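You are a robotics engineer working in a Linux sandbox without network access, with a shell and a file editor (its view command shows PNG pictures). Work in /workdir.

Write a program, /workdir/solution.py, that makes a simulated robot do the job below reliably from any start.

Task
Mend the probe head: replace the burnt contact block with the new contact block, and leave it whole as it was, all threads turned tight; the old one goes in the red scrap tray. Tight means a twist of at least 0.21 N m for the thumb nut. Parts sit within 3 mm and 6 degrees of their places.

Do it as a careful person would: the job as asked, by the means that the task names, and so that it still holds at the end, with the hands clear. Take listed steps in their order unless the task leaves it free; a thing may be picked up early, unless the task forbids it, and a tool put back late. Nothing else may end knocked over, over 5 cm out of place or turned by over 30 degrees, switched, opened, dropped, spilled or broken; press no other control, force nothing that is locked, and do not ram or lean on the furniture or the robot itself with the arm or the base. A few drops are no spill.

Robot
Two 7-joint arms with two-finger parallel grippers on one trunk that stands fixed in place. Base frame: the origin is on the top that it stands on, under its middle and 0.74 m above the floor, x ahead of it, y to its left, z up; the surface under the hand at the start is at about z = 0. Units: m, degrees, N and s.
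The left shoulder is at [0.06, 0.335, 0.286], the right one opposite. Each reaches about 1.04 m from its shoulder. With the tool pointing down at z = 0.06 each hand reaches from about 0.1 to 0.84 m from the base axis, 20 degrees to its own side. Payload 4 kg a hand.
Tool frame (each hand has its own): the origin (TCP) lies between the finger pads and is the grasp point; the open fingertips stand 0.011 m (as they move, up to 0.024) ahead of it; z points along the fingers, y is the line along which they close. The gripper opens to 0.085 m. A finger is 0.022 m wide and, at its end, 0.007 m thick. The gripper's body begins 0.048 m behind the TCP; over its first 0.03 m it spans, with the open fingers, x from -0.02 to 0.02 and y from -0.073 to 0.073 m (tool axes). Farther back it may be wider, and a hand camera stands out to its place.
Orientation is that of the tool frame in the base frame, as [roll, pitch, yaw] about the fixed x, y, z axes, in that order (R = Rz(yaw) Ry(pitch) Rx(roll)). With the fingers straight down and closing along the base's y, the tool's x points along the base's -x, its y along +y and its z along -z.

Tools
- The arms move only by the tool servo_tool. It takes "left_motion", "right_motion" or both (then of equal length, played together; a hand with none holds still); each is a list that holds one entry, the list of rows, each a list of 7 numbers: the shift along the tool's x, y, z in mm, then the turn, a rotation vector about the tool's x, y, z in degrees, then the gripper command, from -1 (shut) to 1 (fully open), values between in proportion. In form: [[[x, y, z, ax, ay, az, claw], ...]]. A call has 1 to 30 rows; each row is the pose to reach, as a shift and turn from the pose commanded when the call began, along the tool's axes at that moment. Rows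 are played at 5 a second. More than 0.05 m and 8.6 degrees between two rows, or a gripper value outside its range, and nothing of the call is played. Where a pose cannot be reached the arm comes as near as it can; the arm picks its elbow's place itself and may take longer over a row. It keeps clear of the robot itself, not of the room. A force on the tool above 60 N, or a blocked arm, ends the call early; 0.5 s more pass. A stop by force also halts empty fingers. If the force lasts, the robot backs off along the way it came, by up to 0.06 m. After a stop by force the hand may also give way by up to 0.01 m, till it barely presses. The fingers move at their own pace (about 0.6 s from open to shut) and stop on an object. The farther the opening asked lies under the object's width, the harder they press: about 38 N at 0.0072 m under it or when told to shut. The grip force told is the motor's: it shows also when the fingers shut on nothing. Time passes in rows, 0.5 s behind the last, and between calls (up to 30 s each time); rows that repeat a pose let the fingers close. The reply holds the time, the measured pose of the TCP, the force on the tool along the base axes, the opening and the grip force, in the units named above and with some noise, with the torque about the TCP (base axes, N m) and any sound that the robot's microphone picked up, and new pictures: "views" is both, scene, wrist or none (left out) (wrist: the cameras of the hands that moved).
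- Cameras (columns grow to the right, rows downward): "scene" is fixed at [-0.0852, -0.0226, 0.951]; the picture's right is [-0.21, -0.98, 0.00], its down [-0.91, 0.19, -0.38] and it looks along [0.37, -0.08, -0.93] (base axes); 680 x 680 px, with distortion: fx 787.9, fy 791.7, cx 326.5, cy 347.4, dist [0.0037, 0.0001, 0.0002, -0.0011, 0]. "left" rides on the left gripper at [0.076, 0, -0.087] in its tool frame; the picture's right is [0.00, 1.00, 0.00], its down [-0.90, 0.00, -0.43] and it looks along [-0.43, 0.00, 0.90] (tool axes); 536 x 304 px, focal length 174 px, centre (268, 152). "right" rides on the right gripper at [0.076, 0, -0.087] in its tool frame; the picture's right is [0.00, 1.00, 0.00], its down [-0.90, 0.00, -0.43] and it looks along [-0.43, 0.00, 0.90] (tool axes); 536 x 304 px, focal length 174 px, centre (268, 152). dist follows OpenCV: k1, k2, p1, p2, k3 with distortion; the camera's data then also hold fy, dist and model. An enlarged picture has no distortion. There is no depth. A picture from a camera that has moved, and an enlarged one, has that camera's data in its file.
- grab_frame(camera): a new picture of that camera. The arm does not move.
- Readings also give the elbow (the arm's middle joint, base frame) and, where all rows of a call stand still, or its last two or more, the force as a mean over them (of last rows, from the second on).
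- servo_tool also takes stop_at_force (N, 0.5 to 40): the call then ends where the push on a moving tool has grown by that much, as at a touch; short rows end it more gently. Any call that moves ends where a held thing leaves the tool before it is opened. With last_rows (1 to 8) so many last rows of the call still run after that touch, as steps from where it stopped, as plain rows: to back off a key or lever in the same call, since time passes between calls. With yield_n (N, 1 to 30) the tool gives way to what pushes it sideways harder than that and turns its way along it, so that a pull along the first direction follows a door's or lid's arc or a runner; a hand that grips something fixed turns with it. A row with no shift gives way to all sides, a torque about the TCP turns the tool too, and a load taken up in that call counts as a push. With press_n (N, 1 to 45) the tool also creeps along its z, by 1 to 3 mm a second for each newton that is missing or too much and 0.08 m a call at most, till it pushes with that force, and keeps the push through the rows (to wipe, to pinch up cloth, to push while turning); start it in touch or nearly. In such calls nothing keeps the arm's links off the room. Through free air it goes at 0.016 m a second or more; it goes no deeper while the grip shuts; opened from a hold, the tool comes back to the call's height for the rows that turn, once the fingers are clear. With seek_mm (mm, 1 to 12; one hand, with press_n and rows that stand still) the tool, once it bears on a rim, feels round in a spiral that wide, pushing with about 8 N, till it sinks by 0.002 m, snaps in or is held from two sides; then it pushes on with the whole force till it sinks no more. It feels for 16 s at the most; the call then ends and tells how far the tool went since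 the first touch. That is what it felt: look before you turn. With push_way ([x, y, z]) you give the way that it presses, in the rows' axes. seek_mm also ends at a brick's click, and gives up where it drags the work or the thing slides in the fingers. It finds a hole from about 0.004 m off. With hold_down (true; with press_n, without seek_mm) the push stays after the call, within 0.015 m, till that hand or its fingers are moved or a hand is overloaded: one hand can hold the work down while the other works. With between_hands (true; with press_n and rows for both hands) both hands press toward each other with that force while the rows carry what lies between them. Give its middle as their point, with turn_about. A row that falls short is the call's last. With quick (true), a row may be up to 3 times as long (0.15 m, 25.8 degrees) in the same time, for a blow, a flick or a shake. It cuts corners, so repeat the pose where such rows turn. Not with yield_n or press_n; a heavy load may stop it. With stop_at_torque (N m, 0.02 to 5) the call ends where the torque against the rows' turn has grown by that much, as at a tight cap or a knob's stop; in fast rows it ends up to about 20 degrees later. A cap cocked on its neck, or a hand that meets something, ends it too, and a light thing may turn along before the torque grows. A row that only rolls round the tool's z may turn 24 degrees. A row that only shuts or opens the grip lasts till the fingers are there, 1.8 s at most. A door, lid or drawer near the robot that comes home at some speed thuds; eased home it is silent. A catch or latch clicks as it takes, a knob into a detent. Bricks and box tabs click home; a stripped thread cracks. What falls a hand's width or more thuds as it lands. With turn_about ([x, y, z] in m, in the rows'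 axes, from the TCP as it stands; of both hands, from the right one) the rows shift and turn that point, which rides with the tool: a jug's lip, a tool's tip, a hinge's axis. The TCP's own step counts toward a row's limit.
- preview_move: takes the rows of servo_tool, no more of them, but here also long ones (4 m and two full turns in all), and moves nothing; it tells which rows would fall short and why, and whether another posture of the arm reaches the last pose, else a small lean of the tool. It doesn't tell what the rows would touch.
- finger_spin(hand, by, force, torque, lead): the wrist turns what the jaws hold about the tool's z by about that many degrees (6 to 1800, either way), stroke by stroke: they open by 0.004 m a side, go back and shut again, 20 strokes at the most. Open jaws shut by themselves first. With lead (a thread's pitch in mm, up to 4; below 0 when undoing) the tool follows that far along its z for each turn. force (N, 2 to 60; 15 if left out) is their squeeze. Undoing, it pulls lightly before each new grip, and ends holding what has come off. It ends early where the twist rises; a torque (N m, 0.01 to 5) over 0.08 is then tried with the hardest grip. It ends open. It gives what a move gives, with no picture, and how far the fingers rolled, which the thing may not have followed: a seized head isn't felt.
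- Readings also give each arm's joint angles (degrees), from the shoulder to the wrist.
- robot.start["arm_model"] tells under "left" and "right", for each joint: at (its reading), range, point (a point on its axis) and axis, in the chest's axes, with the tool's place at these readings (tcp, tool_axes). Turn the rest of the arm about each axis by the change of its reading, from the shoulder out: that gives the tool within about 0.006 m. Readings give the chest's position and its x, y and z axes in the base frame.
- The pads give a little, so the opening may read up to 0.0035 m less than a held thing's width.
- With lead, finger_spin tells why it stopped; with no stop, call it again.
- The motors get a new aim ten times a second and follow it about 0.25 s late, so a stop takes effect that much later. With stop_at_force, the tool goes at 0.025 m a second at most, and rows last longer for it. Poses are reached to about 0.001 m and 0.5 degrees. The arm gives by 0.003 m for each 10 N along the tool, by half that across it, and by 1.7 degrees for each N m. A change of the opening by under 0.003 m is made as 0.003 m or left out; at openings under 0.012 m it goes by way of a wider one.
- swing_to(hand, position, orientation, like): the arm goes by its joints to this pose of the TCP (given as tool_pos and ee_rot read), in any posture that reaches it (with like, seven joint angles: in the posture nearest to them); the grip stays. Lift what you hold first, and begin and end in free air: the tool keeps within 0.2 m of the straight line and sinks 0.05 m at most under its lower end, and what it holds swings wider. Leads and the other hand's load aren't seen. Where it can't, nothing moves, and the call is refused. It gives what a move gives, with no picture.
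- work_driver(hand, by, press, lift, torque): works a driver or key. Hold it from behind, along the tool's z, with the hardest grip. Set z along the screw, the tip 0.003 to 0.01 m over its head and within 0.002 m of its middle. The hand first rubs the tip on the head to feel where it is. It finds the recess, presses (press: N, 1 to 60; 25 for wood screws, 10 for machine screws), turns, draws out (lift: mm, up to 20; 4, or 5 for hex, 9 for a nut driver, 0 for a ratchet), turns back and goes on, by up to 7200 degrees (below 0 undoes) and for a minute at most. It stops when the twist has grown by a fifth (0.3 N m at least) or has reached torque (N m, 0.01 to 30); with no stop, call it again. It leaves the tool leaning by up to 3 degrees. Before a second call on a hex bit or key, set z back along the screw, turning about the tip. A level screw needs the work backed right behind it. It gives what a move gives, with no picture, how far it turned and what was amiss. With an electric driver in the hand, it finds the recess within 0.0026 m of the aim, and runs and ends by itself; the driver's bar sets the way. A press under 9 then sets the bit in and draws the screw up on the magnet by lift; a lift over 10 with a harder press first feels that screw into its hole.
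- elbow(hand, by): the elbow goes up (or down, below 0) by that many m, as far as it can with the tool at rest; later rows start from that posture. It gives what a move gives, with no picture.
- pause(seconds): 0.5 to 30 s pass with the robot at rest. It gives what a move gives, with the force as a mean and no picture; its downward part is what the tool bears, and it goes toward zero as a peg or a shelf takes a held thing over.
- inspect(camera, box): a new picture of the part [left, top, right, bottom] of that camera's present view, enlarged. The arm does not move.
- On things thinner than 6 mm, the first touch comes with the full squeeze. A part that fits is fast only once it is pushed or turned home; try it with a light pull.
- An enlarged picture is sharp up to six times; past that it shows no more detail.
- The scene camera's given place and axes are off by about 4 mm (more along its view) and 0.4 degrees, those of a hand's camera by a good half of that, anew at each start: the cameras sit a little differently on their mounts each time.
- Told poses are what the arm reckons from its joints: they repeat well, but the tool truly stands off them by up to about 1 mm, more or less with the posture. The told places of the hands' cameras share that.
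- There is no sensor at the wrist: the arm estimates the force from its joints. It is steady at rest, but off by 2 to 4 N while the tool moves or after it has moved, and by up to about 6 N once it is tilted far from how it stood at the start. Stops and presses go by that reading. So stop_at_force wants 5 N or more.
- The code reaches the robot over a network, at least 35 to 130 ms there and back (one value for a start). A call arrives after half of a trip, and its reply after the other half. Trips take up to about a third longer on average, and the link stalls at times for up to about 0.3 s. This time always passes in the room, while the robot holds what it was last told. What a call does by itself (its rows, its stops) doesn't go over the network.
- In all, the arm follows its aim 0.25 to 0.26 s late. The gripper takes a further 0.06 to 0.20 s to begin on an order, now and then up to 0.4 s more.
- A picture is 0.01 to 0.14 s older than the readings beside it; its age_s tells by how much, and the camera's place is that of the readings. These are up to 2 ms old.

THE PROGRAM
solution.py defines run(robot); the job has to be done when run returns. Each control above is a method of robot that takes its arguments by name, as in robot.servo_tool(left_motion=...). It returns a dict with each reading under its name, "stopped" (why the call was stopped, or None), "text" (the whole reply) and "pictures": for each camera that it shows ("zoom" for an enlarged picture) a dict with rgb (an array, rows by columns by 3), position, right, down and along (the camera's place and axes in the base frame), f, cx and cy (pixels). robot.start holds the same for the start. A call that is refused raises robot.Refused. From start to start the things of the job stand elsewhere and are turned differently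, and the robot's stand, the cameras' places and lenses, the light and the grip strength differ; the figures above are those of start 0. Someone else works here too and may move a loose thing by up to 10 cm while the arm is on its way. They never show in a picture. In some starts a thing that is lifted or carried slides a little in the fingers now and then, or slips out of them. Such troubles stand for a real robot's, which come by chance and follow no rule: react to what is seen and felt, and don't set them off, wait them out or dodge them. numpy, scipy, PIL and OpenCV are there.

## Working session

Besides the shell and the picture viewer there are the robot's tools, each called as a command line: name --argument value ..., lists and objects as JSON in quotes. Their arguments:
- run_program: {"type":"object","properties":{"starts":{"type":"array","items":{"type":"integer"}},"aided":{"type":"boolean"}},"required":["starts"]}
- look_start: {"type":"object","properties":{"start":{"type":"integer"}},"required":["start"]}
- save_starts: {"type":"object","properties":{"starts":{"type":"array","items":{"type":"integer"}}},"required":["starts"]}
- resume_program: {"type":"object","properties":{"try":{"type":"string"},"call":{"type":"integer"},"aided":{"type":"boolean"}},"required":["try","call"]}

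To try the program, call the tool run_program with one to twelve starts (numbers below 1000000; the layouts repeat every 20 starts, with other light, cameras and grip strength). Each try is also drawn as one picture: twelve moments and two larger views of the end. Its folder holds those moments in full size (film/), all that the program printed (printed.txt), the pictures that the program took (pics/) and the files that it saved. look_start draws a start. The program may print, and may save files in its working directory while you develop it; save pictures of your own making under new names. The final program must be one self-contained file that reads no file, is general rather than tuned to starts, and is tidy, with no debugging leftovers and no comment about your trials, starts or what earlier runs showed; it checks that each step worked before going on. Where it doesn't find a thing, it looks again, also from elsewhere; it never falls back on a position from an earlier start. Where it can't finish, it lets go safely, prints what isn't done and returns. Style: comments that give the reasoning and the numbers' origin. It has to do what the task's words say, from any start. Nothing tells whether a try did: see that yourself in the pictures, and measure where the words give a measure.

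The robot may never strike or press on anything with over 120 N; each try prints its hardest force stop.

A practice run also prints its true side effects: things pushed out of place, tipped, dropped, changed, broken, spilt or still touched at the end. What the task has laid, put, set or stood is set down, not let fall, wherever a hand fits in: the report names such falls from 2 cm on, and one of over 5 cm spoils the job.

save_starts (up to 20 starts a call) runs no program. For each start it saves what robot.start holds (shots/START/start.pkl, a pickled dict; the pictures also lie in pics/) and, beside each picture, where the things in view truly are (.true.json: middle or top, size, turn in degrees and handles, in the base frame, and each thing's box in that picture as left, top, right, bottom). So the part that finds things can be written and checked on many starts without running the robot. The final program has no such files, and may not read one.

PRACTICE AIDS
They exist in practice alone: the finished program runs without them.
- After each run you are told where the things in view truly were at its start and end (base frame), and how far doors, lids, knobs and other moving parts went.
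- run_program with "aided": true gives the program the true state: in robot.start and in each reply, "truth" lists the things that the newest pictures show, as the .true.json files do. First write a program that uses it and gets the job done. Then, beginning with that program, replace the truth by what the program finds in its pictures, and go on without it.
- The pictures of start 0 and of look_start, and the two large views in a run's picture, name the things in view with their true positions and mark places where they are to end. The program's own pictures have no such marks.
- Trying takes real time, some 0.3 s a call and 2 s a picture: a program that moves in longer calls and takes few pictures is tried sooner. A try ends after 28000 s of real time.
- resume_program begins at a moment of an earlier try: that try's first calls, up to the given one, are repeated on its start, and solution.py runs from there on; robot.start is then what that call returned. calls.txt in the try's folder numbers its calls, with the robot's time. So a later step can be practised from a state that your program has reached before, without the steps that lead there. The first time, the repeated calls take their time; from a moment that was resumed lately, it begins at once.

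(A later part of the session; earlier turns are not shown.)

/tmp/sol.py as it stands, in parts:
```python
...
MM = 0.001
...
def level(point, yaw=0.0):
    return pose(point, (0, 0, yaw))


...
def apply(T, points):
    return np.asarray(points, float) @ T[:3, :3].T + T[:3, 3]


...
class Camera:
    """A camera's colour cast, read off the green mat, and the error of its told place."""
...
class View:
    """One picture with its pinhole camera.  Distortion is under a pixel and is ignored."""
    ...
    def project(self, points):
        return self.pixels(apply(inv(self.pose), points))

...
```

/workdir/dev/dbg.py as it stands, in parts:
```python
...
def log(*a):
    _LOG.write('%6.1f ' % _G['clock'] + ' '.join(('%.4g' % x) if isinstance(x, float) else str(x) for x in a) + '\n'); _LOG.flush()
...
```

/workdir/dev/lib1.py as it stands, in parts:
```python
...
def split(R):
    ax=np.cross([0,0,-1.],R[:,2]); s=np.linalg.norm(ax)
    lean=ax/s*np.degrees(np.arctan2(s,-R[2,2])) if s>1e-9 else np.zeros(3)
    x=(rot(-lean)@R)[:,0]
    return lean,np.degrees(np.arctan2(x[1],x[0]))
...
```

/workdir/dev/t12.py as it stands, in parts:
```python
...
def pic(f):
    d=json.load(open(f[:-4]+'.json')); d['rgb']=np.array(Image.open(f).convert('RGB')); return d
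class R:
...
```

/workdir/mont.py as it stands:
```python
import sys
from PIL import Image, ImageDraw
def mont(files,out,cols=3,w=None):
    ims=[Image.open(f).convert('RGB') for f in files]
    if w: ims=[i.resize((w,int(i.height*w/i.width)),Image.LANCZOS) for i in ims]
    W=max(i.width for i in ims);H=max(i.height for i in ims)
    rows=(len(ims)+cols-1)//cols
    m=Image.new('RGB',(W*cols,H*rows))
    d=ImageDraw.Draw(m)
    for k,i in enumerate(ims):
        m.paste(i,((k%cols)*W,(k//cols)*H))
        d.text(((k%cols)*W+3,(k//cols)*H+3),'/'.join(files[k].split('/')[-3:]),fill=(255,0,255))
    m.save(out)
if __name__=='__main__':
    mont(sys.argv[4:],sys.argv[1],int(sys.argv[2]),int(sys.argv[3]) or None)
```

run_program --starts '[40,44,50,56,46,51,62,63,65,67,69,77]' --aided true

```text
start 40: the program ran to its end; ended at 1589 s after 957 calls; force stops 0; side effects: none; picture: runs/022_start40/film.png
truly, at the start (base frame, m): new contact block middle [0.157, -0.273, 0.017], turned -51.0 degrees; clamp plate middle [0.29, 0.033, 0.039], turned -101.0 degrees; thumb nut middle [0.299, 0.081, 0.05], turned -101.0 degrees; thumb nut middle [0.281, -0.014, 0.05], turned -101.0 degrees; burnt contact block middle [0.29, 0.033, 0.04], turned -101.0 degrees; red scrap tray top [0.341, -0.28, 0.004], turned -93.0 degrees; leaflet middle [0.596, -0.071, 0.133], turned -99.0 degrees; red scrap tray middle [0.341, -0.28, 0.015], turned -93.0 degrees
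truly, at the end (base frame, m): new contact block middle [0.29, 0.034, 0.04], turned 79.0 degrees; clamp plate middle [0.29, 0.034, 0.039], turned -101.0 degrees; thumb nut middle [0.299, 0.081, 0.05], turned 126.0 degrees; thumb nut middle [0.281, -0.014, 0.05], turned 168.0 degrees; burnt contact block middle [0.342, -0.28, 0.021], turned 115.0 degrees; red scrap tray top [0.341, -0.28, 0.004], turned -93.0 degrees; red scrap tray middle [0.341, -0.28, 0.015], turned -93.0 degrees; leaflet middle [0.596, -0.071, 0.133], turned -99.0 degrees
471   INJECTED drop of second thumb nut tilt 0
655   INJECTED drop of burnt block tilt 25
846   INJECTED drop of new block tilt 34
980   INJECTED drop of clamp plate tilt 0
996   the fingers did not get down to the clamp plate
clock 1588 calls 957 real 1321

start 44: the program ran to its end; ended at 1190 s after 760 calls; force stops 0; side effects: none; picture: runs/022_start44/film.png
truly, at the start (base frame, m): new contact block middle [0.094, 0.092, 0.017], turned 156.0 degrees; clamp plate middle [0.343, 0.18, 0.039], turned -102.0 degrees; thumb nut middle [0.353, 0.227, 0.05], turned -102.0 degrees; thumb nut middle [0.333, 0.133, 0.05], turned -102.0 degrees; burnt contact block middle [0.343, 0.18, 0.04], turned -102.0 degrees; red scrap tray top [0.453, -0.142, 0.004], turned -97.0 degrees; red scrap tray middle [0.453, -0.142, 0.015], turned -97.0 degrees; leaflet middle [0.584, 0.18, 0.133], turned -82.0 degrees
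truly, at the end (base frame, m): 
474   INJECTED drop of second thumb nut tilt 0
649   INJECTED drop of clamp plate tilt 0
735   INJECTED drop of burnt block tilt 34
1188 Stopped: twelve attempts at the burnt block have failed.  Not done: put the burnt block in the tray; fit the new block; fit the clamp plate; screw on 
clock 1190 calls 760 real 1001

start 50: the program ran to its end; ended at 1513 s after 916 calls; force stops 0; side effects: none; picture: runs/022_start50/film.png
truly, at the start (base frame, m): new contact block middle [0.435, 0.235, 0.017], turned -145.0 degrees; clamp plate middle [0.308, 0.187, 0.039], turned -89.0 degrees; thumb nut middle [0.307, 0.235, 0.05], turned -89.0 degrees; thumb nut middle [0.309, 0.139, 0.05], turned -89.0 degrees; burnt contact block middle [0.308, 0.187, 0.04], turned -89.0 degrees; red scrap tray top [0.525, -0.1, 0.004], turned -111.0 degrees; leaflet middle [0.606, 0.301, 0.133], turned -87.0 degrees; red scrap tray middle [0.525, -0.1, 0.015], turned -111.0 degrees
truly, at the end (base frame, m): new contact block middle [0.308, 0.187, 0.04], turned 91.0 degrees; clamp plate middle [0.307, 0.188, 0.039], turned -89.0 degrees; thumb nut middle [0.307, 0.235, 0.05], turned 54.0 degrees; thumb nut middle [0.309, 0.139, 0.05], turned -121.0 degrees; burnt contact block middle [0.525, -0.099, 0.021], turned -153.0 degrees; red scrap tray top [0.525, -0.1, 0.004], turned -111.0 degrees; red scrap tray middle [0.525, -0.1, 0.015], turned -111.0 degrees
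250   INJECTED drop of first thumb nut tilt 0
593   INJECTED drop of clamp plate tilt 0
652   INJECTED drop of burnt block tilt 24
726   INJECTED drop of new block tilt 34
836   the jaws missed the clamp plate
clock 1512 calls 916 real 1244

start 56: the program ran to its end; ended at 1428 s after 870 calls; force stops 0; side effects: none; picture: runs/022_start56/film.png
truly, at the start (base frame, m): new contact block middle [0.307, 0.078, 0.023], turned -166.0 degrees; clamp plate middle [0.437, 0.182, 0.039], turned -146.0 degrees; thumb nut middle [0.477, 0.209, 0.05], turned -146.0 degrees; thumb nut middle [0.397, 0.155, 0.05], turned -146.0 degrees; burnt contact block middle [0.437, 0.182, 0.04], turned -146.0 degrees; red scrap tray top [0.255, -0.117, 0.004], turned -158.0 degrees; leaflet middle [0.597, 0.044, 0.133], turned -139.0 degrees; red scrap tray middle [0.255, -0.117, 0.015], turned -158.0 degrees
truly, at the end (base frame, m): new contact block middle [0.437, 0.182, 0.04], turned -146.0 degrees; clamp plate middle [0.437, 0.183, 0.039], turned -146.0 degrees; thumb nut middle [0.477, 0.209, 0.05], turned 64.0 degrees; thumb nut middle [0.397, 0.155, 0.05], turned -43.0 degrees; burnt contact block middle [0.255, -0.117, 0.021], turned -67.0 degrees; red scrap tray top [0.255, -0.117, 0.004], turned -158.0 degrees; red scrap tray middle [0.255, -0.117, 0.015], turned -158.0 degrees; leaflet middle [0.597, 0.044, 0.133], turned -139.0 degrees
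550   INJECTED drop of burnt block tilt 0
686   INJECTED drop of new block tilt 25
768   INJECTED drop of clamp plate tilt 0
830   INJECTED drop of first thumb nut tilt 24
878   there is nothing under the first thumb nut
clock 1427 calls 870 real 1211

start 46: the program ran to its end; ended at 923 s after 498 calls; force stops 0; side effects: none; picture: runs/022_start46/film.png
truly, at the start (base frame, m): new contact block middle [0.26, -0.115, 0.023], turned -73.0 degrees; clamp plate middle [0.28, 0.146, 0.039], turned -87.0 degrees; thumb nut middle [0.278, 0.194, 0.05], turned -87.0 degrees; thumb nut middle [0.283, 0.098, 0.05], turned -87.0 degrees; burnt contact block middle [0.28, 0.146, 0.04], turned -87.0 degrees; red scrap tray top [0.492, -0.157, 0.004], turned -68.0 degrees; leaflet middle [0.465, 0.227, 0.133], turned -93.0 degrees; red scrap tray middle [0.492, -0.157, 0.015], turned -68.0 degrees
truly, at the end (base frame, m): new contact block middle [0.348, 0.15, 0.013], turned -93.0 degrees; clamp plate middle [0.206, 0.148, 0.003], turned -89.0 degrees; thumb nut middle [0.155, 0.039, 0.008], turned 37.0 degrees; thumb nut middle [0.23, 0.019, 0.008], turned 28.0 degrees; burnt contact block middle [0.492, -0.156, 0.021], turned -158.0 degrees; red scrap tray top [0.492, -0.157, 0.004], turned -68.0 degrees; leaflet middle [0.465, 0.227, 0.133], turned -93.0 degrees; red scrap tray middle [0.492, -0.157, 0.015], turned -68.0 degrees
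513   stopped in row 5 (right hand): the held thing left the tool; the commanded pose is now the measured one
554   stopped in row 9 (right hand): the held thing left the tool; the commanded pose is now the measured one
639   INJECTED drop of new block tilt 34
681   the right hand cannot get at the new block
705   the left hand cannot get at the new block
735   the right hand cannot get at the new block
759   the left hand cannot get at the new block
782   the right hand cannot get at the new block
804   the left hand cannot get at the new block
826   the right hand cannot get at the new block
848   the left hand cannot get at the new block
871   the right hand cannot get at the new block
892   the left hand cannot get at the new block
916   the right hand cannot get at the new block
916 Stopped: twelve attempts at the new block have failed.  Not done: fit the new block; fit the clamp plate; screw on the first thumb nut; screw on the s
clock 923 calls 498 real 828

start 51: the program ran to its end; ended at 674 s after 334 calls; force stops 0; side effects: none; picture: runs/022_start51/film.png
truly, at the start (base frame, m): new contact block middle [0.107, 0.159, 0.017], turned 172.0 degrees; clamp plate middle [0.362, 0.124, 0.039], turned -150.0 degrees; thumb nut middle [0.404, 0.148, 0.05], turned -150.0 degrees; thumb nut middle [0.321, 0.1, 0.05], turned -150.0 degrees; burnt contact block middle [0.362, 0.124, 0.04], turned -150.0 degrees; red scrap tray top [0.172, -0.13, 0.004], turned 171.0 degrees; leaflet middle [0.545, -0.056, 0.133], turned -165.0 degrees; red scrap tray middle [0.172, -0.13, 0.015], turned 171.0 degrees
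truly, at the end (base frame, m): new contact block middle [0.107, 0.159, 0.017], turned 172.0 degrees; clamp plate middle [0.362, 0.124, 0.039], turned -150.0 degrees; thumb nut middle [0.461, 0.032, 0.014], turned -73.0 degrees; thumb nut middle [0.241, 0.064, 0.008], turned -18.0 degrees; burnt contact block middle [0.362, 0.124, 0.041], turned -150.0 degrees; red scrap tray top [0.172, -0.13, 0.004], turned 171.0 degrees; leaflet middle [0.545, -0.056, 0.133], turned -165.0 degrees; red scrap tray middle [0.172, -0.13, 0.015], turned 171.0 degrees
454   INJECTED drop of second thumb nut tilt 0
476   the right hand cannot get at the second thumb nut
494   the left hand cannot get at the second thumb nut
512   the right hand cannot get at the second thumb nut
531   the left hand cannot get at the second thumb nut
551   the right hand cannot get at the second thumb nut
569   the left hand cannot get at the second thumb nut
590   the right hand cannot get at the second thumb nut
609   the left hand cannot get at the second thumb nut
630   the right hand cannot get at the second thumb nut
648   the left hand cannot get at the second thumb nut
667   the right hand cannot get at the second thumb nut
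667 Stopped: twelve attempts at the second thumb nut have failed.  Not done: take off the second thumb nut; take off the clamp plate; put the burnt block 
clock 674 calls 334 real 620

start 62: the program ran to its end; ended at 1263 s after 743 calls; force stops 0; side effects: none; picture: runs/022_start62/film.png
truly, at the start (base frame, m): new contact block middle [0.138, 0.087, 0.017], turned 125.0 degrees; clamp plate middle [0.277, 0.143, 0.039], turned -75.0 degrees; thumb nut middle [0.265, 0.19, 0.05], turned -75.0 degrees; thumb nut middle [0.289, 0.097, 0.05], turned -75.0 degrees; burnt contact block middle [0.277, 0.143, 0.04], turned -75.0 degrees; red scrap tray top [0.464, -0.121, 0.004], turned -69.0 degrees; red scrap tray middle [0.464, -0.121, 0.015], turned -69.0 degrees; leaflet middle [0.486, 0.229, 0.133], turned -86.0 degrees
truly, at the end (base frame, m): new contact block middle [0.277, 0.143, 0.04], turned 105.0 degrees; clamp plate middle [0.276, 0.143, 0.039], turned -76.0 degrees; thumb nut middle [0.265, 0.19, 0.05], turned 153.0 degrees; thumb nut middle [0.289, 0.097, 0.05], turned -31.0 degrees; burnt contact block middle [0.464, -0.122, 0.021], turned -152.0 degrees; red scrap tray top [0.464, -0.121, 0.004], turned -69.0 degrees; red scrap tray middle [0.464, -0.121, 0.015], turned -69.0 degrees; leaflet middle [0.487, 0.229, 0.133], turned -86.0 degrees
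257   INJECTED drop of first thumb nut tilt 24
555   INJECTED drop of burnt block tilt 25
629   INJECTED drop of new block tilt 35
clock 1262 calls 743 real 1117

start 63: the program ran to its end; ended at 1288 s after 748 calls; force stops 0; side effects: none; picture: runs/022_start63/film.png
truly, at the start (base frame, m): new contact block middle [0.224, 0.091, 0.017], turned -147.0 degrees; clamp plate middle [0.359, 0.133, 0.039], turned -97.0 degrees; thumb nut middle [0.365, 0.181, 0.05], turned -97.0 degrees; thumb nut middle [0.353, 0.085, 0.05], turned -97.0 degrees; burnt contact block middle [0.359, 0.133, 0.04], turned -97.0 degrees; red scrap tray top [0.435, -0.176, 0.004], turned -120.0 degrees; leaflet middle [0.588, 0.197, 0.133], turned -88.0 degrees; red scrap tray middle [0.435, -0.176, 0.015], turned -120.0 degrees
truly, at the end (base frame, m): new contact block middle [0.359, 0.133, 0.04], turned -97.0 degrees; clamp plate middle [0.358, 0.133, 0.039], turned -97.0 degrees; thumb nut middle [0.365, 0.181, 0.05], turned 142.0 degrees; thumb nut middle [0.353, 0.085, 0.05], turned -150.0 degrees; burnt contact block middle [0.436, -0.176, 0.021], turned 23.0 degrees; red scrap tray top [0.436, -0.177, 0.004], turned -120.0 degrees; red scrap tray middle [0.436, -0.177, 0.015], turned -120.0 degrees
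463   INJECTED drop of second thumb nut tilt 0
545   INJECTED drop of clamp plate tilt 0
632   INJECTED drop of burnt block tilt 0
719   INJECTED drop of new block tilt 25
clock 1287 calls 748 real 1086

start 65: the program ran to its end; ended at 1351 s after 828 calls; force stops 0; side effects: none; picture: runs/022_start65/film.png
truly, at the start (base frame, m): new contact block middle [0.219, -0.007, 0.017], turned 112.0 degrees; clamp plate middle [0.349, 0.056, 0.039], turned -100.0 degrees; thumb nut middle [0.357, 0.104, 0.05], turned -100.0 degrees; thumb nut middle [0.341, 0.009, 0.05], turned -100.0 degrees; burnt contact block middle [0.349, 0.056, 0.04], turned -100.0 degrees; red scrap tray top [0.44, -0.291, 0.004], turned -69.0 degrees; red scrap tray middle [0.44, -0.291, 0.015], turned -69.0 degrees; leaflet middle [0.591, 0.127, 0.133], turned -83.0 degrees
truly, at the end (base frame, m): new contact block middle [0.349, 0.056, 0.04], turned 80.0 degrees; clamp plate middle [0.348, 0.057, 0.039], turned -100.0 degrees; thumb nut middle [0.357, 0.104, 0.05], turned 116.0 degrees; thumb nut middle [0.341, 0.009, 0.05], turned 64.0 degrees; burnt contact block middle [0.44, -0.291, 0.021], turned -173.0 degrees; red scrap tray top [0.44, -0.291, 0.004], turned -69.0 degrees; red scrap tray middle [0.44, -0.291, 0.015], turned -69.0 degrees
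522   INJECTED drop of burnt block tilt 24
595   INJECTED drop of new block tilt 34
714   INJECTED drop of first thumb nut tilt 0
751   stopped in row 2 (right hand): the arm was blocked (arm near the robot's body); the commanded pose is now the measured one
clock 1350 calls 828 real 1157

start 67: the program ran to its end; ended at 749 s after 374 calls; force stops 0; side effects: none; picture: runs/022_start67/film.png
truly, at the start (base frame, m): new contact block middle [0.194, -0.056, 0.017], turned -171.0 degrees; clamp plate middle [0.256, 0.185, 0.039], turned -78.0 degrees; thumb nut middle [0.247, 0.232, 0.05], turned -78.0 degrees; thumb nut middle [0.266, 0.138, 0.05], turned -78.0 degrees; burnt contact block middle [0.256, 0.185, 0.04], turned -78.0 degrees; red scrap tray top [0.339, -0.178, 0.004], turned -53.0 degrees; leaflet middle [0.474, 0.27, 0.133], turned -67.0 degrees; red scrap tray middle [0.339, -0.178, 0.015], turned -53.0 degrees
truly, at the end (base frame, m): new contact block middle [0.194, -0.056, 0.017], turned -171.0 degrees; clamp plate middle [0.21, 0.121, 0.011], turned -74.0 degrees; thumb nut middle [0.323, 0.24, 0.008], turned 130.0 degrees; thumb nut middle [0.194, 0.055, 0.008], turned 20.0 degrees; burnt contact block middle [0.256, 0.185, 0.041], turned -79.0 degrees; red scrap tray top [0.339, -0.178, 0.004], turned -53.0 degrees; leaflet middle [0.474, 0.27, 0.133], turned -67.0 degrees; red scrap tray middle [0.339, -0.178, 0.015], turned -53.0 degrees
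465   INJECTED drop of second thumb nut tilt 0
497   INJECTED drop of clamp plate tilt 0
521   the right hand cannot get at the clamp plate
541   the left hand cannot get at the clamp plate
565   the right hand cannot get at the clamp plate
586   the left hand cannot get at the clamp plate
609   the right hand cannot get at the clamp plate
631   the left hand cannot get at the clamp plate
656   the right hand cannot get at the clamp plate
679   the left hand cannot get at the clamp plate
703   the right hand cannot get at the clamp plate
724   the left hand cannot get at the clamp plate
748   the right hand cannot get at the clamp plate
748 Stopped: twelve attempts at the clamp plate have failed.  Not done: take off the clamp plate; put the burnt block in the tray; fit the new block; fit 
clock 748 calls 374 real 600

start 69: the program ran to its end; ended at 1261 s after 941 calls; force stops 0; side effects: none; picture: runs/022_start69/film.png
truly, at the start (base frame, m): new contact block middle [0.188, -0.11, 0.017], turned -19.0 degrees; clamp plate middle [0.237, 0.203, 0.039], turned -75.0 degrees; thumb nut middle [0.224, 0.249, 0.05], turned -75.0 degrees; thumb nut middle [0.249, 0.156, 0.05], turned -75.0 degrees; burnt contact block middle [0.237, 0.203, 0.04], turned -75.0 degrees; red scrap tray top [0.462, -0.069, 0.004], turned -103.0 degrees; leaflet middle [0.473, 0.354, 0.133], turned -79.0 degrees; red scrap tray middle [0.462, -0.069, 0.015], turned -103.0 degrees
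truly, at the end (base frame, m): new contact block middle [0.236, 0.202, 0.04], turned -75.0 degrees; clamp plate middle [0.236, 0.203, 0.039], turned -75.0 degrees; thumb nut middle [0.224, 0.249, 0.05], turned -67.0 degrees; thumb nut middle [0.249, 0.156, 0.05], turned 54.0 degrees; burnt contact block middle [0.462, -0.069, 0.021], turned -146.0 degrees; red scrap tray top [0.462, -0.069, 0.004], turned -103.0 degrees; red scrap tray middle [0.462, -0.069, 0.015], turned -103.0 degrees
264   INJECTED drop of first thumb nut tilt 34
528   the jaws missed the clamp plate
615   INJECTED drop of new block tilt 25
clock 1261 calls 941 real 1127

start 77: the program ran to its end; ended at 1449 s after 904 calls; force stops 0; side effects: none; picture: runs/022_start77/film.png
truly, at the start (base frame, m): new contact block middle [0.57, -0.108, 0.023], turned 28.0 degrees; clamp plate middle [0.365, -0.051, 0.039], turned -11.0 degrees; thumb nut middle [0.318, -0.042, 0.05], turned -11.0 degrees; thumb nut middle [0.412, -0.06, 0.05], turned -11.0 degrees; burnt contact block middle [0.365, -0.051, 0.04], turned -11.0 degrees; red scrap tray top [0.705, 0.064, 0.004], turned -40.0 degrees; leaflet middle [0.371, 0.169, 0.133], turned -27.0 degrees
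truly, at the end (base frame, m): new contact block middle [0.365, -0.05, 0.04], turned -11.0 degrees; clamp plate middle [0.365, -0.05, 0.039], turned -11.0 degrees; thumb nut middle [0.318, -0.042, 0.05], turned -154.0 degrees; thumb nut middle [0.412, -0.06, 0.05], turned 147.0 degrees; burnt contact block middle [0.698, 0.055, 0.021], turned 31.0 degrees; red scrap tray top [0.705, 0.064, 0.004], turned -40.0 degrees; red scrap tray middle [0.705, 0.064, 0.015], turned -40.0 degrees; leaflet middle [0.371, 0.169, 0.133], turned -27.0 degrees
534   INJECTED drop of burnt block tilt 34
608   INJECTED drop of new block tilt 35
735   INJECTED drop of clamp plate tilt 0
963   INJECTED drop of second thumb nut tilt 0
clock 1449 calls 904 real 1265
```

```bash
cd /workdir && python mont.py /tmp/a.png 3 536 $(for s in 46 51 67; do ls runs/022_start$s/pics/*_right.png | tail -2; ls runs/022_start$s/pics/*zoom.png | tail -1; done); F='fit2\|stroke\|fit1\|closed\|preview\|elbow'; for s in 46 51 67; do grep EXAM runs/022_start$s/log.txt | tail -3; done;  grep -v "$F" runs/022_start44/log.txt | sed -n '/INJECTED drop of burnt/,$p' | cut -c1-200 | head -30; awk '$1>735 && $1<760' runs/022_start65/log.txt | grep -v fit2 | cut -c1-260; awk '$1>515 && $1<545' runs/022_start69/log.txt | grep -v fit2| cut -c1-260;  awk '$1>860 && $1<900' runs/022_start56/log.txt | grep -v fit2| cut -c1-260
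```

```text
 871.1 EXAM new block 0 0.76 [347.6 150.   12.7] y-92.7 t132.8
 892.9 EXAM new block 0 0.76 [348.1 153.4  12.8] y-93.0 t129.6
 916.1 EXAM new block 0 0.78 [347.9 150.4  12.7] y-92.8 t132.9
 630.0 EXAM second thumb nut 0 0.74 [461.   32.5  14. ] y106.9 t89.6
 648.6 EXAM second thumb nut 0 0.72 [461.5  34.1  14.1] y107.1 t89.8
 667.9 EXAM second thumb nut 0 0.73 [461.1  32.4  14. ] y106.8 t89.9
 703.8 EXAM clamp plate 0 0.90 [210.5 121.8   9.9] y-74.0 t16.6
 724.7 EXAM clamp plate 0 0.85 [210.9 123.    8.6] y106.0 t16.1
 748.7 EXAM clamp plate 0 0.89 [210.6 121.7  10. ] y-73.9 t16.7
 735.9 >>   INJECTED drop of burnt block tilt 34
 740.8 EXAM burnt block 0 0.00 None
 744.5 EXAM burnt block 100 0.00 None
 750.6 EXAM burnt block -100 0.00 None
 756.8 EXAM burnt block 0 0.73 [268.   27.4  14.5] y-8.2 t89.3
 756.8 PICK burnt block w 0.036 tilt 0 sq False [266.4  17.7  28.9] y81.8 t179.0 twist 21 gap 0.054 hold [10.  -0.  14.3] y90.0 t90.0
 765.9 still burnt block True
 782.6 servo_tool ["stopped in row 12 (right hand): the force on the tool changed by as much as was asked; the commanded pose now lies on the row's line, as far along as the tool got"] [64.2, 7.6]
 782.6 TOUCH burnt block [-0.2 -0.   0.7] fz 2.2 hold [10.  -0.  14.3] y90.0 t90.0
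 790.2 EXAM burnt block 0 0.68 [390.3 -15.   14.2] y-46.3 t89.8
 801.9 EXAM burnt block 100 0.76 [390.4 -14.6  14.1] y-46.2 t89.9
 801.9 PICK burnt block w 0.036 tilt 0 sq False [383.2 -21.5  28.4] y43.8 t179.8 twist 0 gap 0.054 hold [10.  -0.  14.3] y90.0 t90.0
 813.3 still burnt block True
 829.7 servo_tool ["stopped in row 12 (right hand): the force on the tool changed by as much as was asked; the commanded pose now lies on the row's line, as far along as the tool got"] [64.2, 7.4]
 829.7 TOUCH burnt block [ 0.  -0.1 -0.1] fz 2.8 hold [10.  -0.  14.3] y90.0 t90.0
 837.2 EXAM burnt block 0 0.75 [394.6 -15.5  14.2] y-46.3 t89.5
 837.2 PICK burnt block w 0.036 tilt 0 sq False [387.5 -22.4  28.6] y43.7 t179.5 twist 0 gap 0.054 hold [10.  -0.  14.3] y90.0 t90.0
 846.2 still burnt block True
 862.6 servo_tool ["stopped in row 11 (right hand): the force on the tool changed by as much as was asked; the commanded pose now lies on the row's line, as far along as the tool got"] [64.2, 6.7]
 862.6 TOUCH burnt block [-0.1  0.1  0.9] fz 2.5 hold [10.  -0.  14.3] y90.0 t90.0
 870.0 EXAM burnt block 0 0.73 [395.7 -14.4  14.3] y-46.0 t89.4
 870.0 PICK burnt block w 0.036 tilt 0 sq False [388.5 -21.2  28.7] y44.0 t179.4 twist 0 gap 0.054 hold [10.  -0.  14.3] y90.0 t90.0
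 879.3 still burnt block True
 895.7 servo_tool ["stopped in row 12 (right hand): the force on the tool changed by as much as was asked; the commanded pose now lies on the row's line, as far along as the tool got"] [64.2, 5.8]
 895.7 TOUCH burnt block [-0.3 -0.7 -0.2] fz 2.8 hold [10.  -0.  14.3] y90.0 t90.0
 903.4 EXAM burnt block 0 0.65 [394.9 -15.3  14.2] y-45.9 t89.5
 915.2 EXAM burnt block 100 0.78 [394.7 -15.1  14.1] y-45.6 t90.0
 915.2 PICK burnt block w 0.036 tilt 0 sq False [387.6 -22.2  28.4] y44.4 t179.8 twist 0 gap 0.054 hold [10.  -0.  14.3] y90.0 t90.0
 926.0 still burnt block True
 942.5 servo_tool ["stopped in row 12 (right hand): the force on the tool changed by as much as was asked; the commanded pose now lies on the row's line, as far along as the tool got"] [64.1, 5.4]
 742.5 elbow ['right hand out of reach, approached as far as the arm can: row 1'] [-34.0, 48.5]
 742.5 still first thumb nut True
 747.6 closed 0.026 F 42 [-0.8  0.6  1.4] fz 3
 750.2 preview 13 right hand would fall short: row 3, 4, 5, 6, 7, 8, 9, 10, 11, 12, 13 (row 3: the arm would meet the robot's body; short by 0.01 m and 10.0 degrees; no clear posture reaches the last pose from here; it does with the tool turned by [4.0, 14.0, 
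 750.2 preview 10 right hand would fall short: row 2, 3, 4, 5, 6, 7, 8, 9, 10 (row 2: the arm would meet the robot's body; short by 0.008 m and 6.0 degrees; another posture of the arm reaches the last pose)
 750.2 preview 9 right hand would fall short: row 1, 2, 3, 4, 5, 6, 7, 8 (row 1: joint 4 at its end (1 is at the shoulder); short by 0.056 m and 11.0 degrees; another posture of the arm reaches the last pose)
 750.2 preview 13 right hand would fall short: row 2, 3, 4, 5, 6, 7, 8 (row 2: joint 4 at its end (1 is at the shoulder); short by 0.043 m and 5.0 degrees; another posture of the arm reaches the last pose)
 751.6 servo_tool ['right hand out of reach, approached as far as the arm can: row 2 (row 2: joint 4 at its end (1 is at the shoulder); short by 0.017 m and 2.0 degrees)', "stopped in row 2 (right hand): the arm was blocked (arm near the robot's body); the com
 751.6 >>   stopped in row 2 (right hand): the arm was blocked (arm near the robot's body); the commanded pose is now the measured one
 752.5 preview 13 right hand would fall short: row 3, 4, 5, 6, 7, 8, 9, 10, 11, 12, 13 (row 3: the arm would meet the robot's body; short by 0.009 m and 10.0 degrees; no clear posture reaches the last pose from here; it does with the tool turned by [4.0, 14.0,
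 752.5 preview 10 right hand would fall short: row 2, 3, 4, 5, 6, 7, 8, 9, 10 (row 2: the arm would meet the robot's body; short by 0.008 m and 6.0 degrees; another posture of the arm reaches the last pose)
 752.5 preview 9 right hand would fall short: row 1, 2, 3, 4, 5, 6, 7, 8 (row 1: joint 4 at its end (1 is at the shoulder); short by 0.058 m and 12.0 degrees; another posture of the arm reaches the last pose)
 752.5 preview 13 right hand would fall short: row 2, 3, 4, 5, 6, 7, 8, 9, 10, 11, 12, 13 (row 2: joint 4 at its end (1 is at the shoulder); short by 0.055 m and 6.0 degrees; another posture of the arm reaches the last pose)
 752.5 preview 13 right hand would fall short: row 2, 3, 4, 5, 6, 7, 8, 9, 10, 11, 12, 13 (row 2: the arm would meet the robot's body; short by 0.007 m and 4.0 degrees; no clear posture reaches the last pose from here; it does with the tool turned by [7.0, 29.
 752.5 preview 10 right hand would fall short: row 2, 3, 4, 5, 6, 7, 8, 9, 10 (row 2: the arm would meet the robot's body; short by 0.016 m and 9.0 degrees; another posture of the arm reaches the last pose)
 752.5 preview 9 right hand would fall short: row 2, 3, 4, 5, 6, 7, 8, 9 (row 2: the arm would meet the robot's body; short by 0.029 m and 18.0 degrees; another posture of the arm reaches the last pose)
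 515.8 EXAM clamp plate 0 0.89 [114.3 109.6   5.7] y-96.3 t4.0
 515.8 PICK clamp plate w 0.04 tilt 0 sq True [115.6 109.   25.4] y83.7 t176.0 twist 0 gap 0.058 hold [ 0.   0.  19.8] y180.0 t180.0
 521.3 still clamp plate True
 528.8 >>   the jaws missed the clamp plate
 535.3 EXAM clamp plate 0 0.87 [108.4 110.5   3. ] y-96.0 t0.0
 535.3 >> Done: take off the clamp plate
 542.7 EXAM scrap tray 0 0.72 [461.8 -69.4  15. ] y76.9 t0.0
 860.1 still first thumb nut True
 865.1 closed 0.0261 F 42.7 [ 0.9 -0.2  1.3] fz 3.3
 867.7 preview 9 left hand would fall short: row 2, 3, 4 (row 2: joint 4 at its end (1 is at the shoulder); short by 0.007 m and 4.0 degrees; another posture of the arm reaches the last pose)
 873.0 servo_tool ['left hand out of reach, approached as far as the arm can: row 3 (row 3: joint 4 at its end (1 is at the shoulder); short by 0.007 m and 4.0 degrees)'] [-87.0, 2.6]
 873.8 servo_tool ['left hand out of reach, approached as far as the arm can: row 1 (row 1: joint 4 at its end (1 is at the shoulder); short by 0.011 m and 7.0 degrees)'] [-86.6, 2.6]
 875.6 elbow ['left hand out of reach, approached as far as the arm can: row 1'] [-67.8, 2.6]
 876.4 servo_tool ['left hand out of reach, approached as far as the arm can: row 1 (row 1: joint 4 at its end (1 is at the shoulder); short by 0.005 m and 3.0 degrees)'] [-67.8, 2.6]
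 878.1 servo_tool ['left hand out of reach, approached as far as the arm can: row 5 (row 5: joint 4 at its end (1 is at the shoulder); short by 0.004 m and 0.0 degrees)'] [-86.9, 2.6]
 878.1 >>   there is nothing under the first thumb nut
 882.8 servo_tool ['left hand out of reach, approached as far as the arm can: row 7 (row 7: joint 4 at its end (1 is at the shoulder); short by 0.008 m and 3.0 degrees)'] [-86.3, 2.6]
 891.7 servo_tool ["stopped in row 12 (left hand): the force on the tool changed by as much as was asked; the commanded pose now lies on the row's line, as far along as the tool got"] [12.5, 2.6]
 891.7 TOUCH first thumb nut [-0.2  0.3 -0.1] fz 2.2 hold [-8.2 -0.  19.3] y-90.0 t120.0
```

View /tmp/a.png

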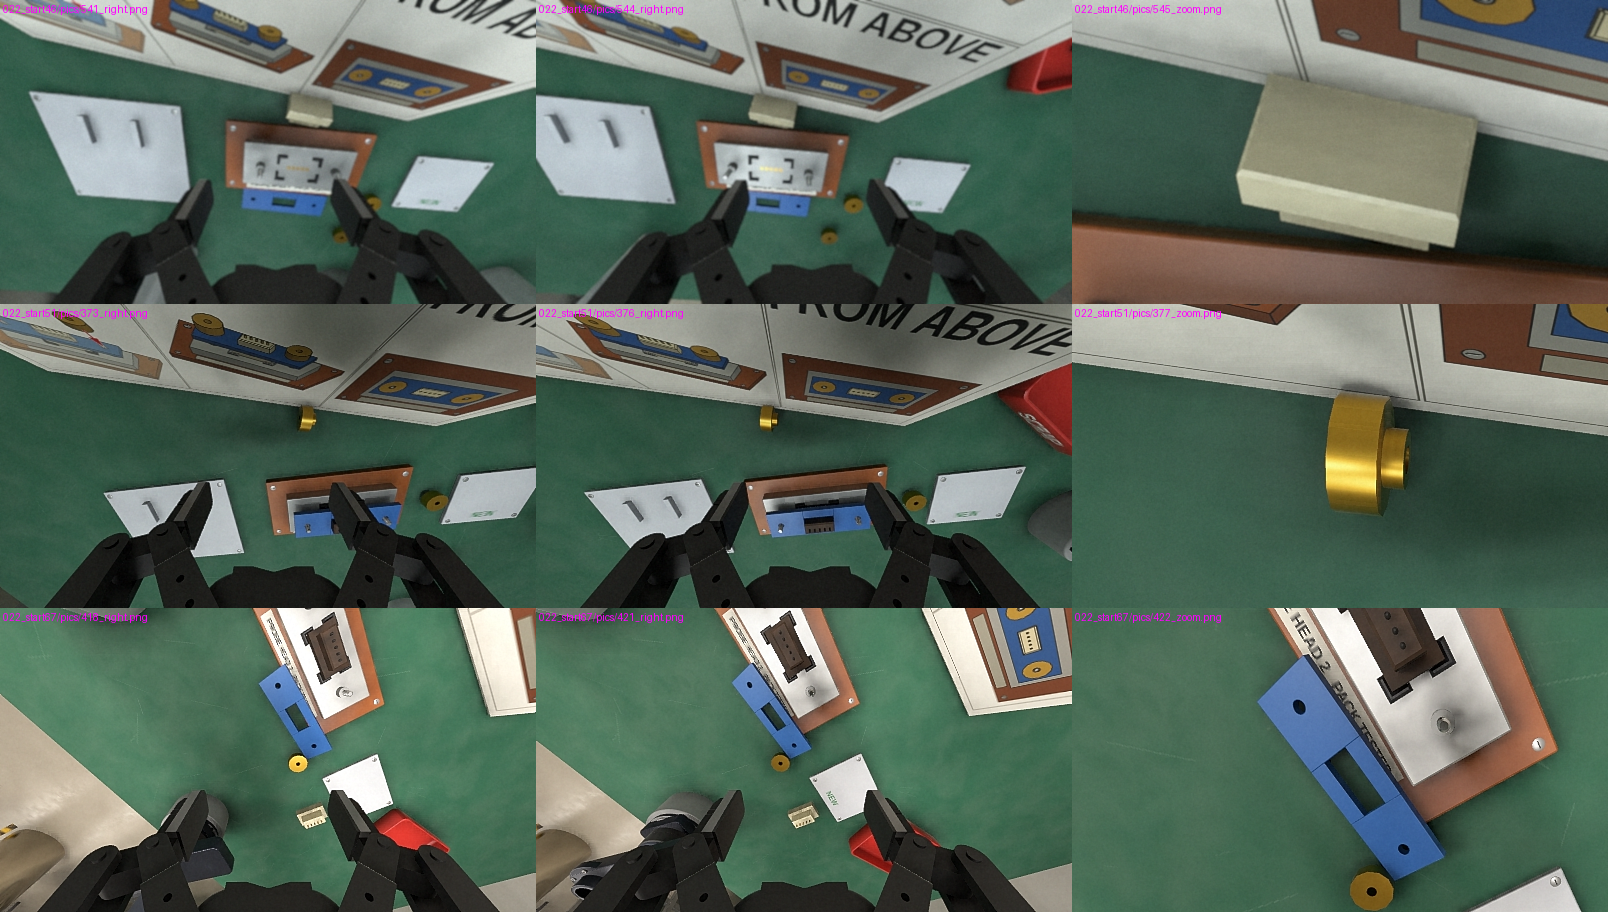

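```bash
cd /workdir/dev && cat > t15.py <<'E'
from t12 import *; import re
ims=[]
for run in sorted(glob.glob('../runs/022_*')):
    l=[x for x in open(run+'/log.txt') if 'CAL' in x][0]
    m=re.search(r'CAL \[(.*?)\] y(\S+)',l); H=level(np.array(m[1].split(),float)*MM,float(m[2]))
    f=sorted(f for f in glob.glob(run+'/pics/*t.png') if '000' not in f)[0]
    v=View(pic(f),Camera(R(run),f.split('_')[-1][:-4]))
    g=np.stack(np.mgrid[-80:81,-120:121,8:9],-1)[:,:,0][...,[1,0,2]]*MM
    im=cv2.remap(v.rgb,np.float32(v.project(apply(H,g))),None,1)
    im=cv2.resize(im,None,fx=2,fy=2); cv2.rectangle(im,(2*(120-90),2*(80-50)),(2*(120+90),2*(80+50)),(0,255,255)); ims.append(im)
Image.fromarray(np.vstack([np.hstack(ims[i:i+3]) for i in range(0,12,3)])).save('/tmp/a.png')
E
python t15.py; cd ..; awk '$1>495 && $1<536' runs/022_start69/log.txt | cut -c1-200; grep -c preview runs/022_start69/calls.txt; grep TWIST runs/022_start69/log.txt | cut -c1-50;  awk '$1>790 && $1<838' runs/022_start44/log.txt | grep preview | cut -c1-200
```

```text
 498.4 closed 0.04 F 47.9 [-0.9  0.3  0.4] fz 0
 508.5 servo_tool ["stopped in row 10 (right hand): the force on the tool changed by as much as was asked; the commanded pose now lies on the row's line, as far along as the tool got"] [32.2, -6.7]
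 508.5 TOUCH clamp plate [0.  0.5 2.9] fz 1.9 hold [ 0.   0.  16.8] y180.0 t180.0
 515.8 fit2 clamp pla 0.84 [114.1 109.6   5.4] y-96.5 t0.0 ERR [-0.9 -0.4  2.4] y0.5 t0
 515.8 fit2 clamp pla 0.89 [114.2 109.6   5.5] y83.6 t2.8 ERR [-0.8 -0.4  2.5] y0.6 t0
 515.8 fit2 clamp pla 0.89 [114.3 109.6   5.6] y83.7 t3.4 ERR [-0.7 -0.4  2.6] y0.7 t0
 515.8 fit2 clamp pla 0.72 [116.  109.4  -1.7] y-96.5 t31.8 ERR [ 1.  -0.6 -4.7] y0.5 t0
 515.8 fit2 clamp pla 0.89 [114.3 109.6   5.3] y-96.3 t4.0 ERR [-0.7 -0.4  2.3] y0.7 t0
 515.8 EXAM clamp plate 0 0.89 [114.3 109.6   5.7] y-96.3 t4.0
 515.8 PICK clamp plate w 0.04 tilt 0 sq True [115.6 109.   25.4] y83.7 t176.0 twist 0 gap 0.058 hold [ 0.   0.  19.8] y180.0 t180.0
 521.3 still clamp plate True
 528.8 >>   the jaws missed the clamp plate
 535.3 fit2 clamp pla 0.85 [108.4 110.6   4.1] y-96.0 t0.0 ERR [ 0.4 -0.4  1.1] y-0.0 t0
 535.3 fit2 clamp pla 0.87 [108.4 110.6   4.5] y83.9 t2.1 ERR [ 0.4 -0.4  1.5] y-0.1 t0
 535.3 fit2 clamp pla 0.87 [108.4 110.5   4.8] y-96.0 t1.9 ERR [ 0.4 -0.5  1.8] y-0.0 t0
 535.3 fit2 clamp pla 0.72 [107.1 111.   -0.9] y84.0 t28.5 ERR [-0.9 -0.  -3.9] y0.0 t0
 535.3 fit2 clamp pla 0.87 [108.4 110.5   4.5] y83.9 t2.2 ERR [ 0.4 -0.5  1.5] y-0.1 t0
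 535.3 EXAM clamp plate 0 0.87 [108.4 110.5   3. ] y-96.0 t0.0
 535.3 >> Done: take off the clamp plate
287
1151.6 TWIST secon False 260/8 260/2 260/-7 260/-5
1194.0 TWIST first False 275/17 267/5 260/15 260/2
1211.5 TWIST secon True 265/-17 260/40 272/53
1223.8 TWIST first True 275/-2 267/-20 260/66 272/
```

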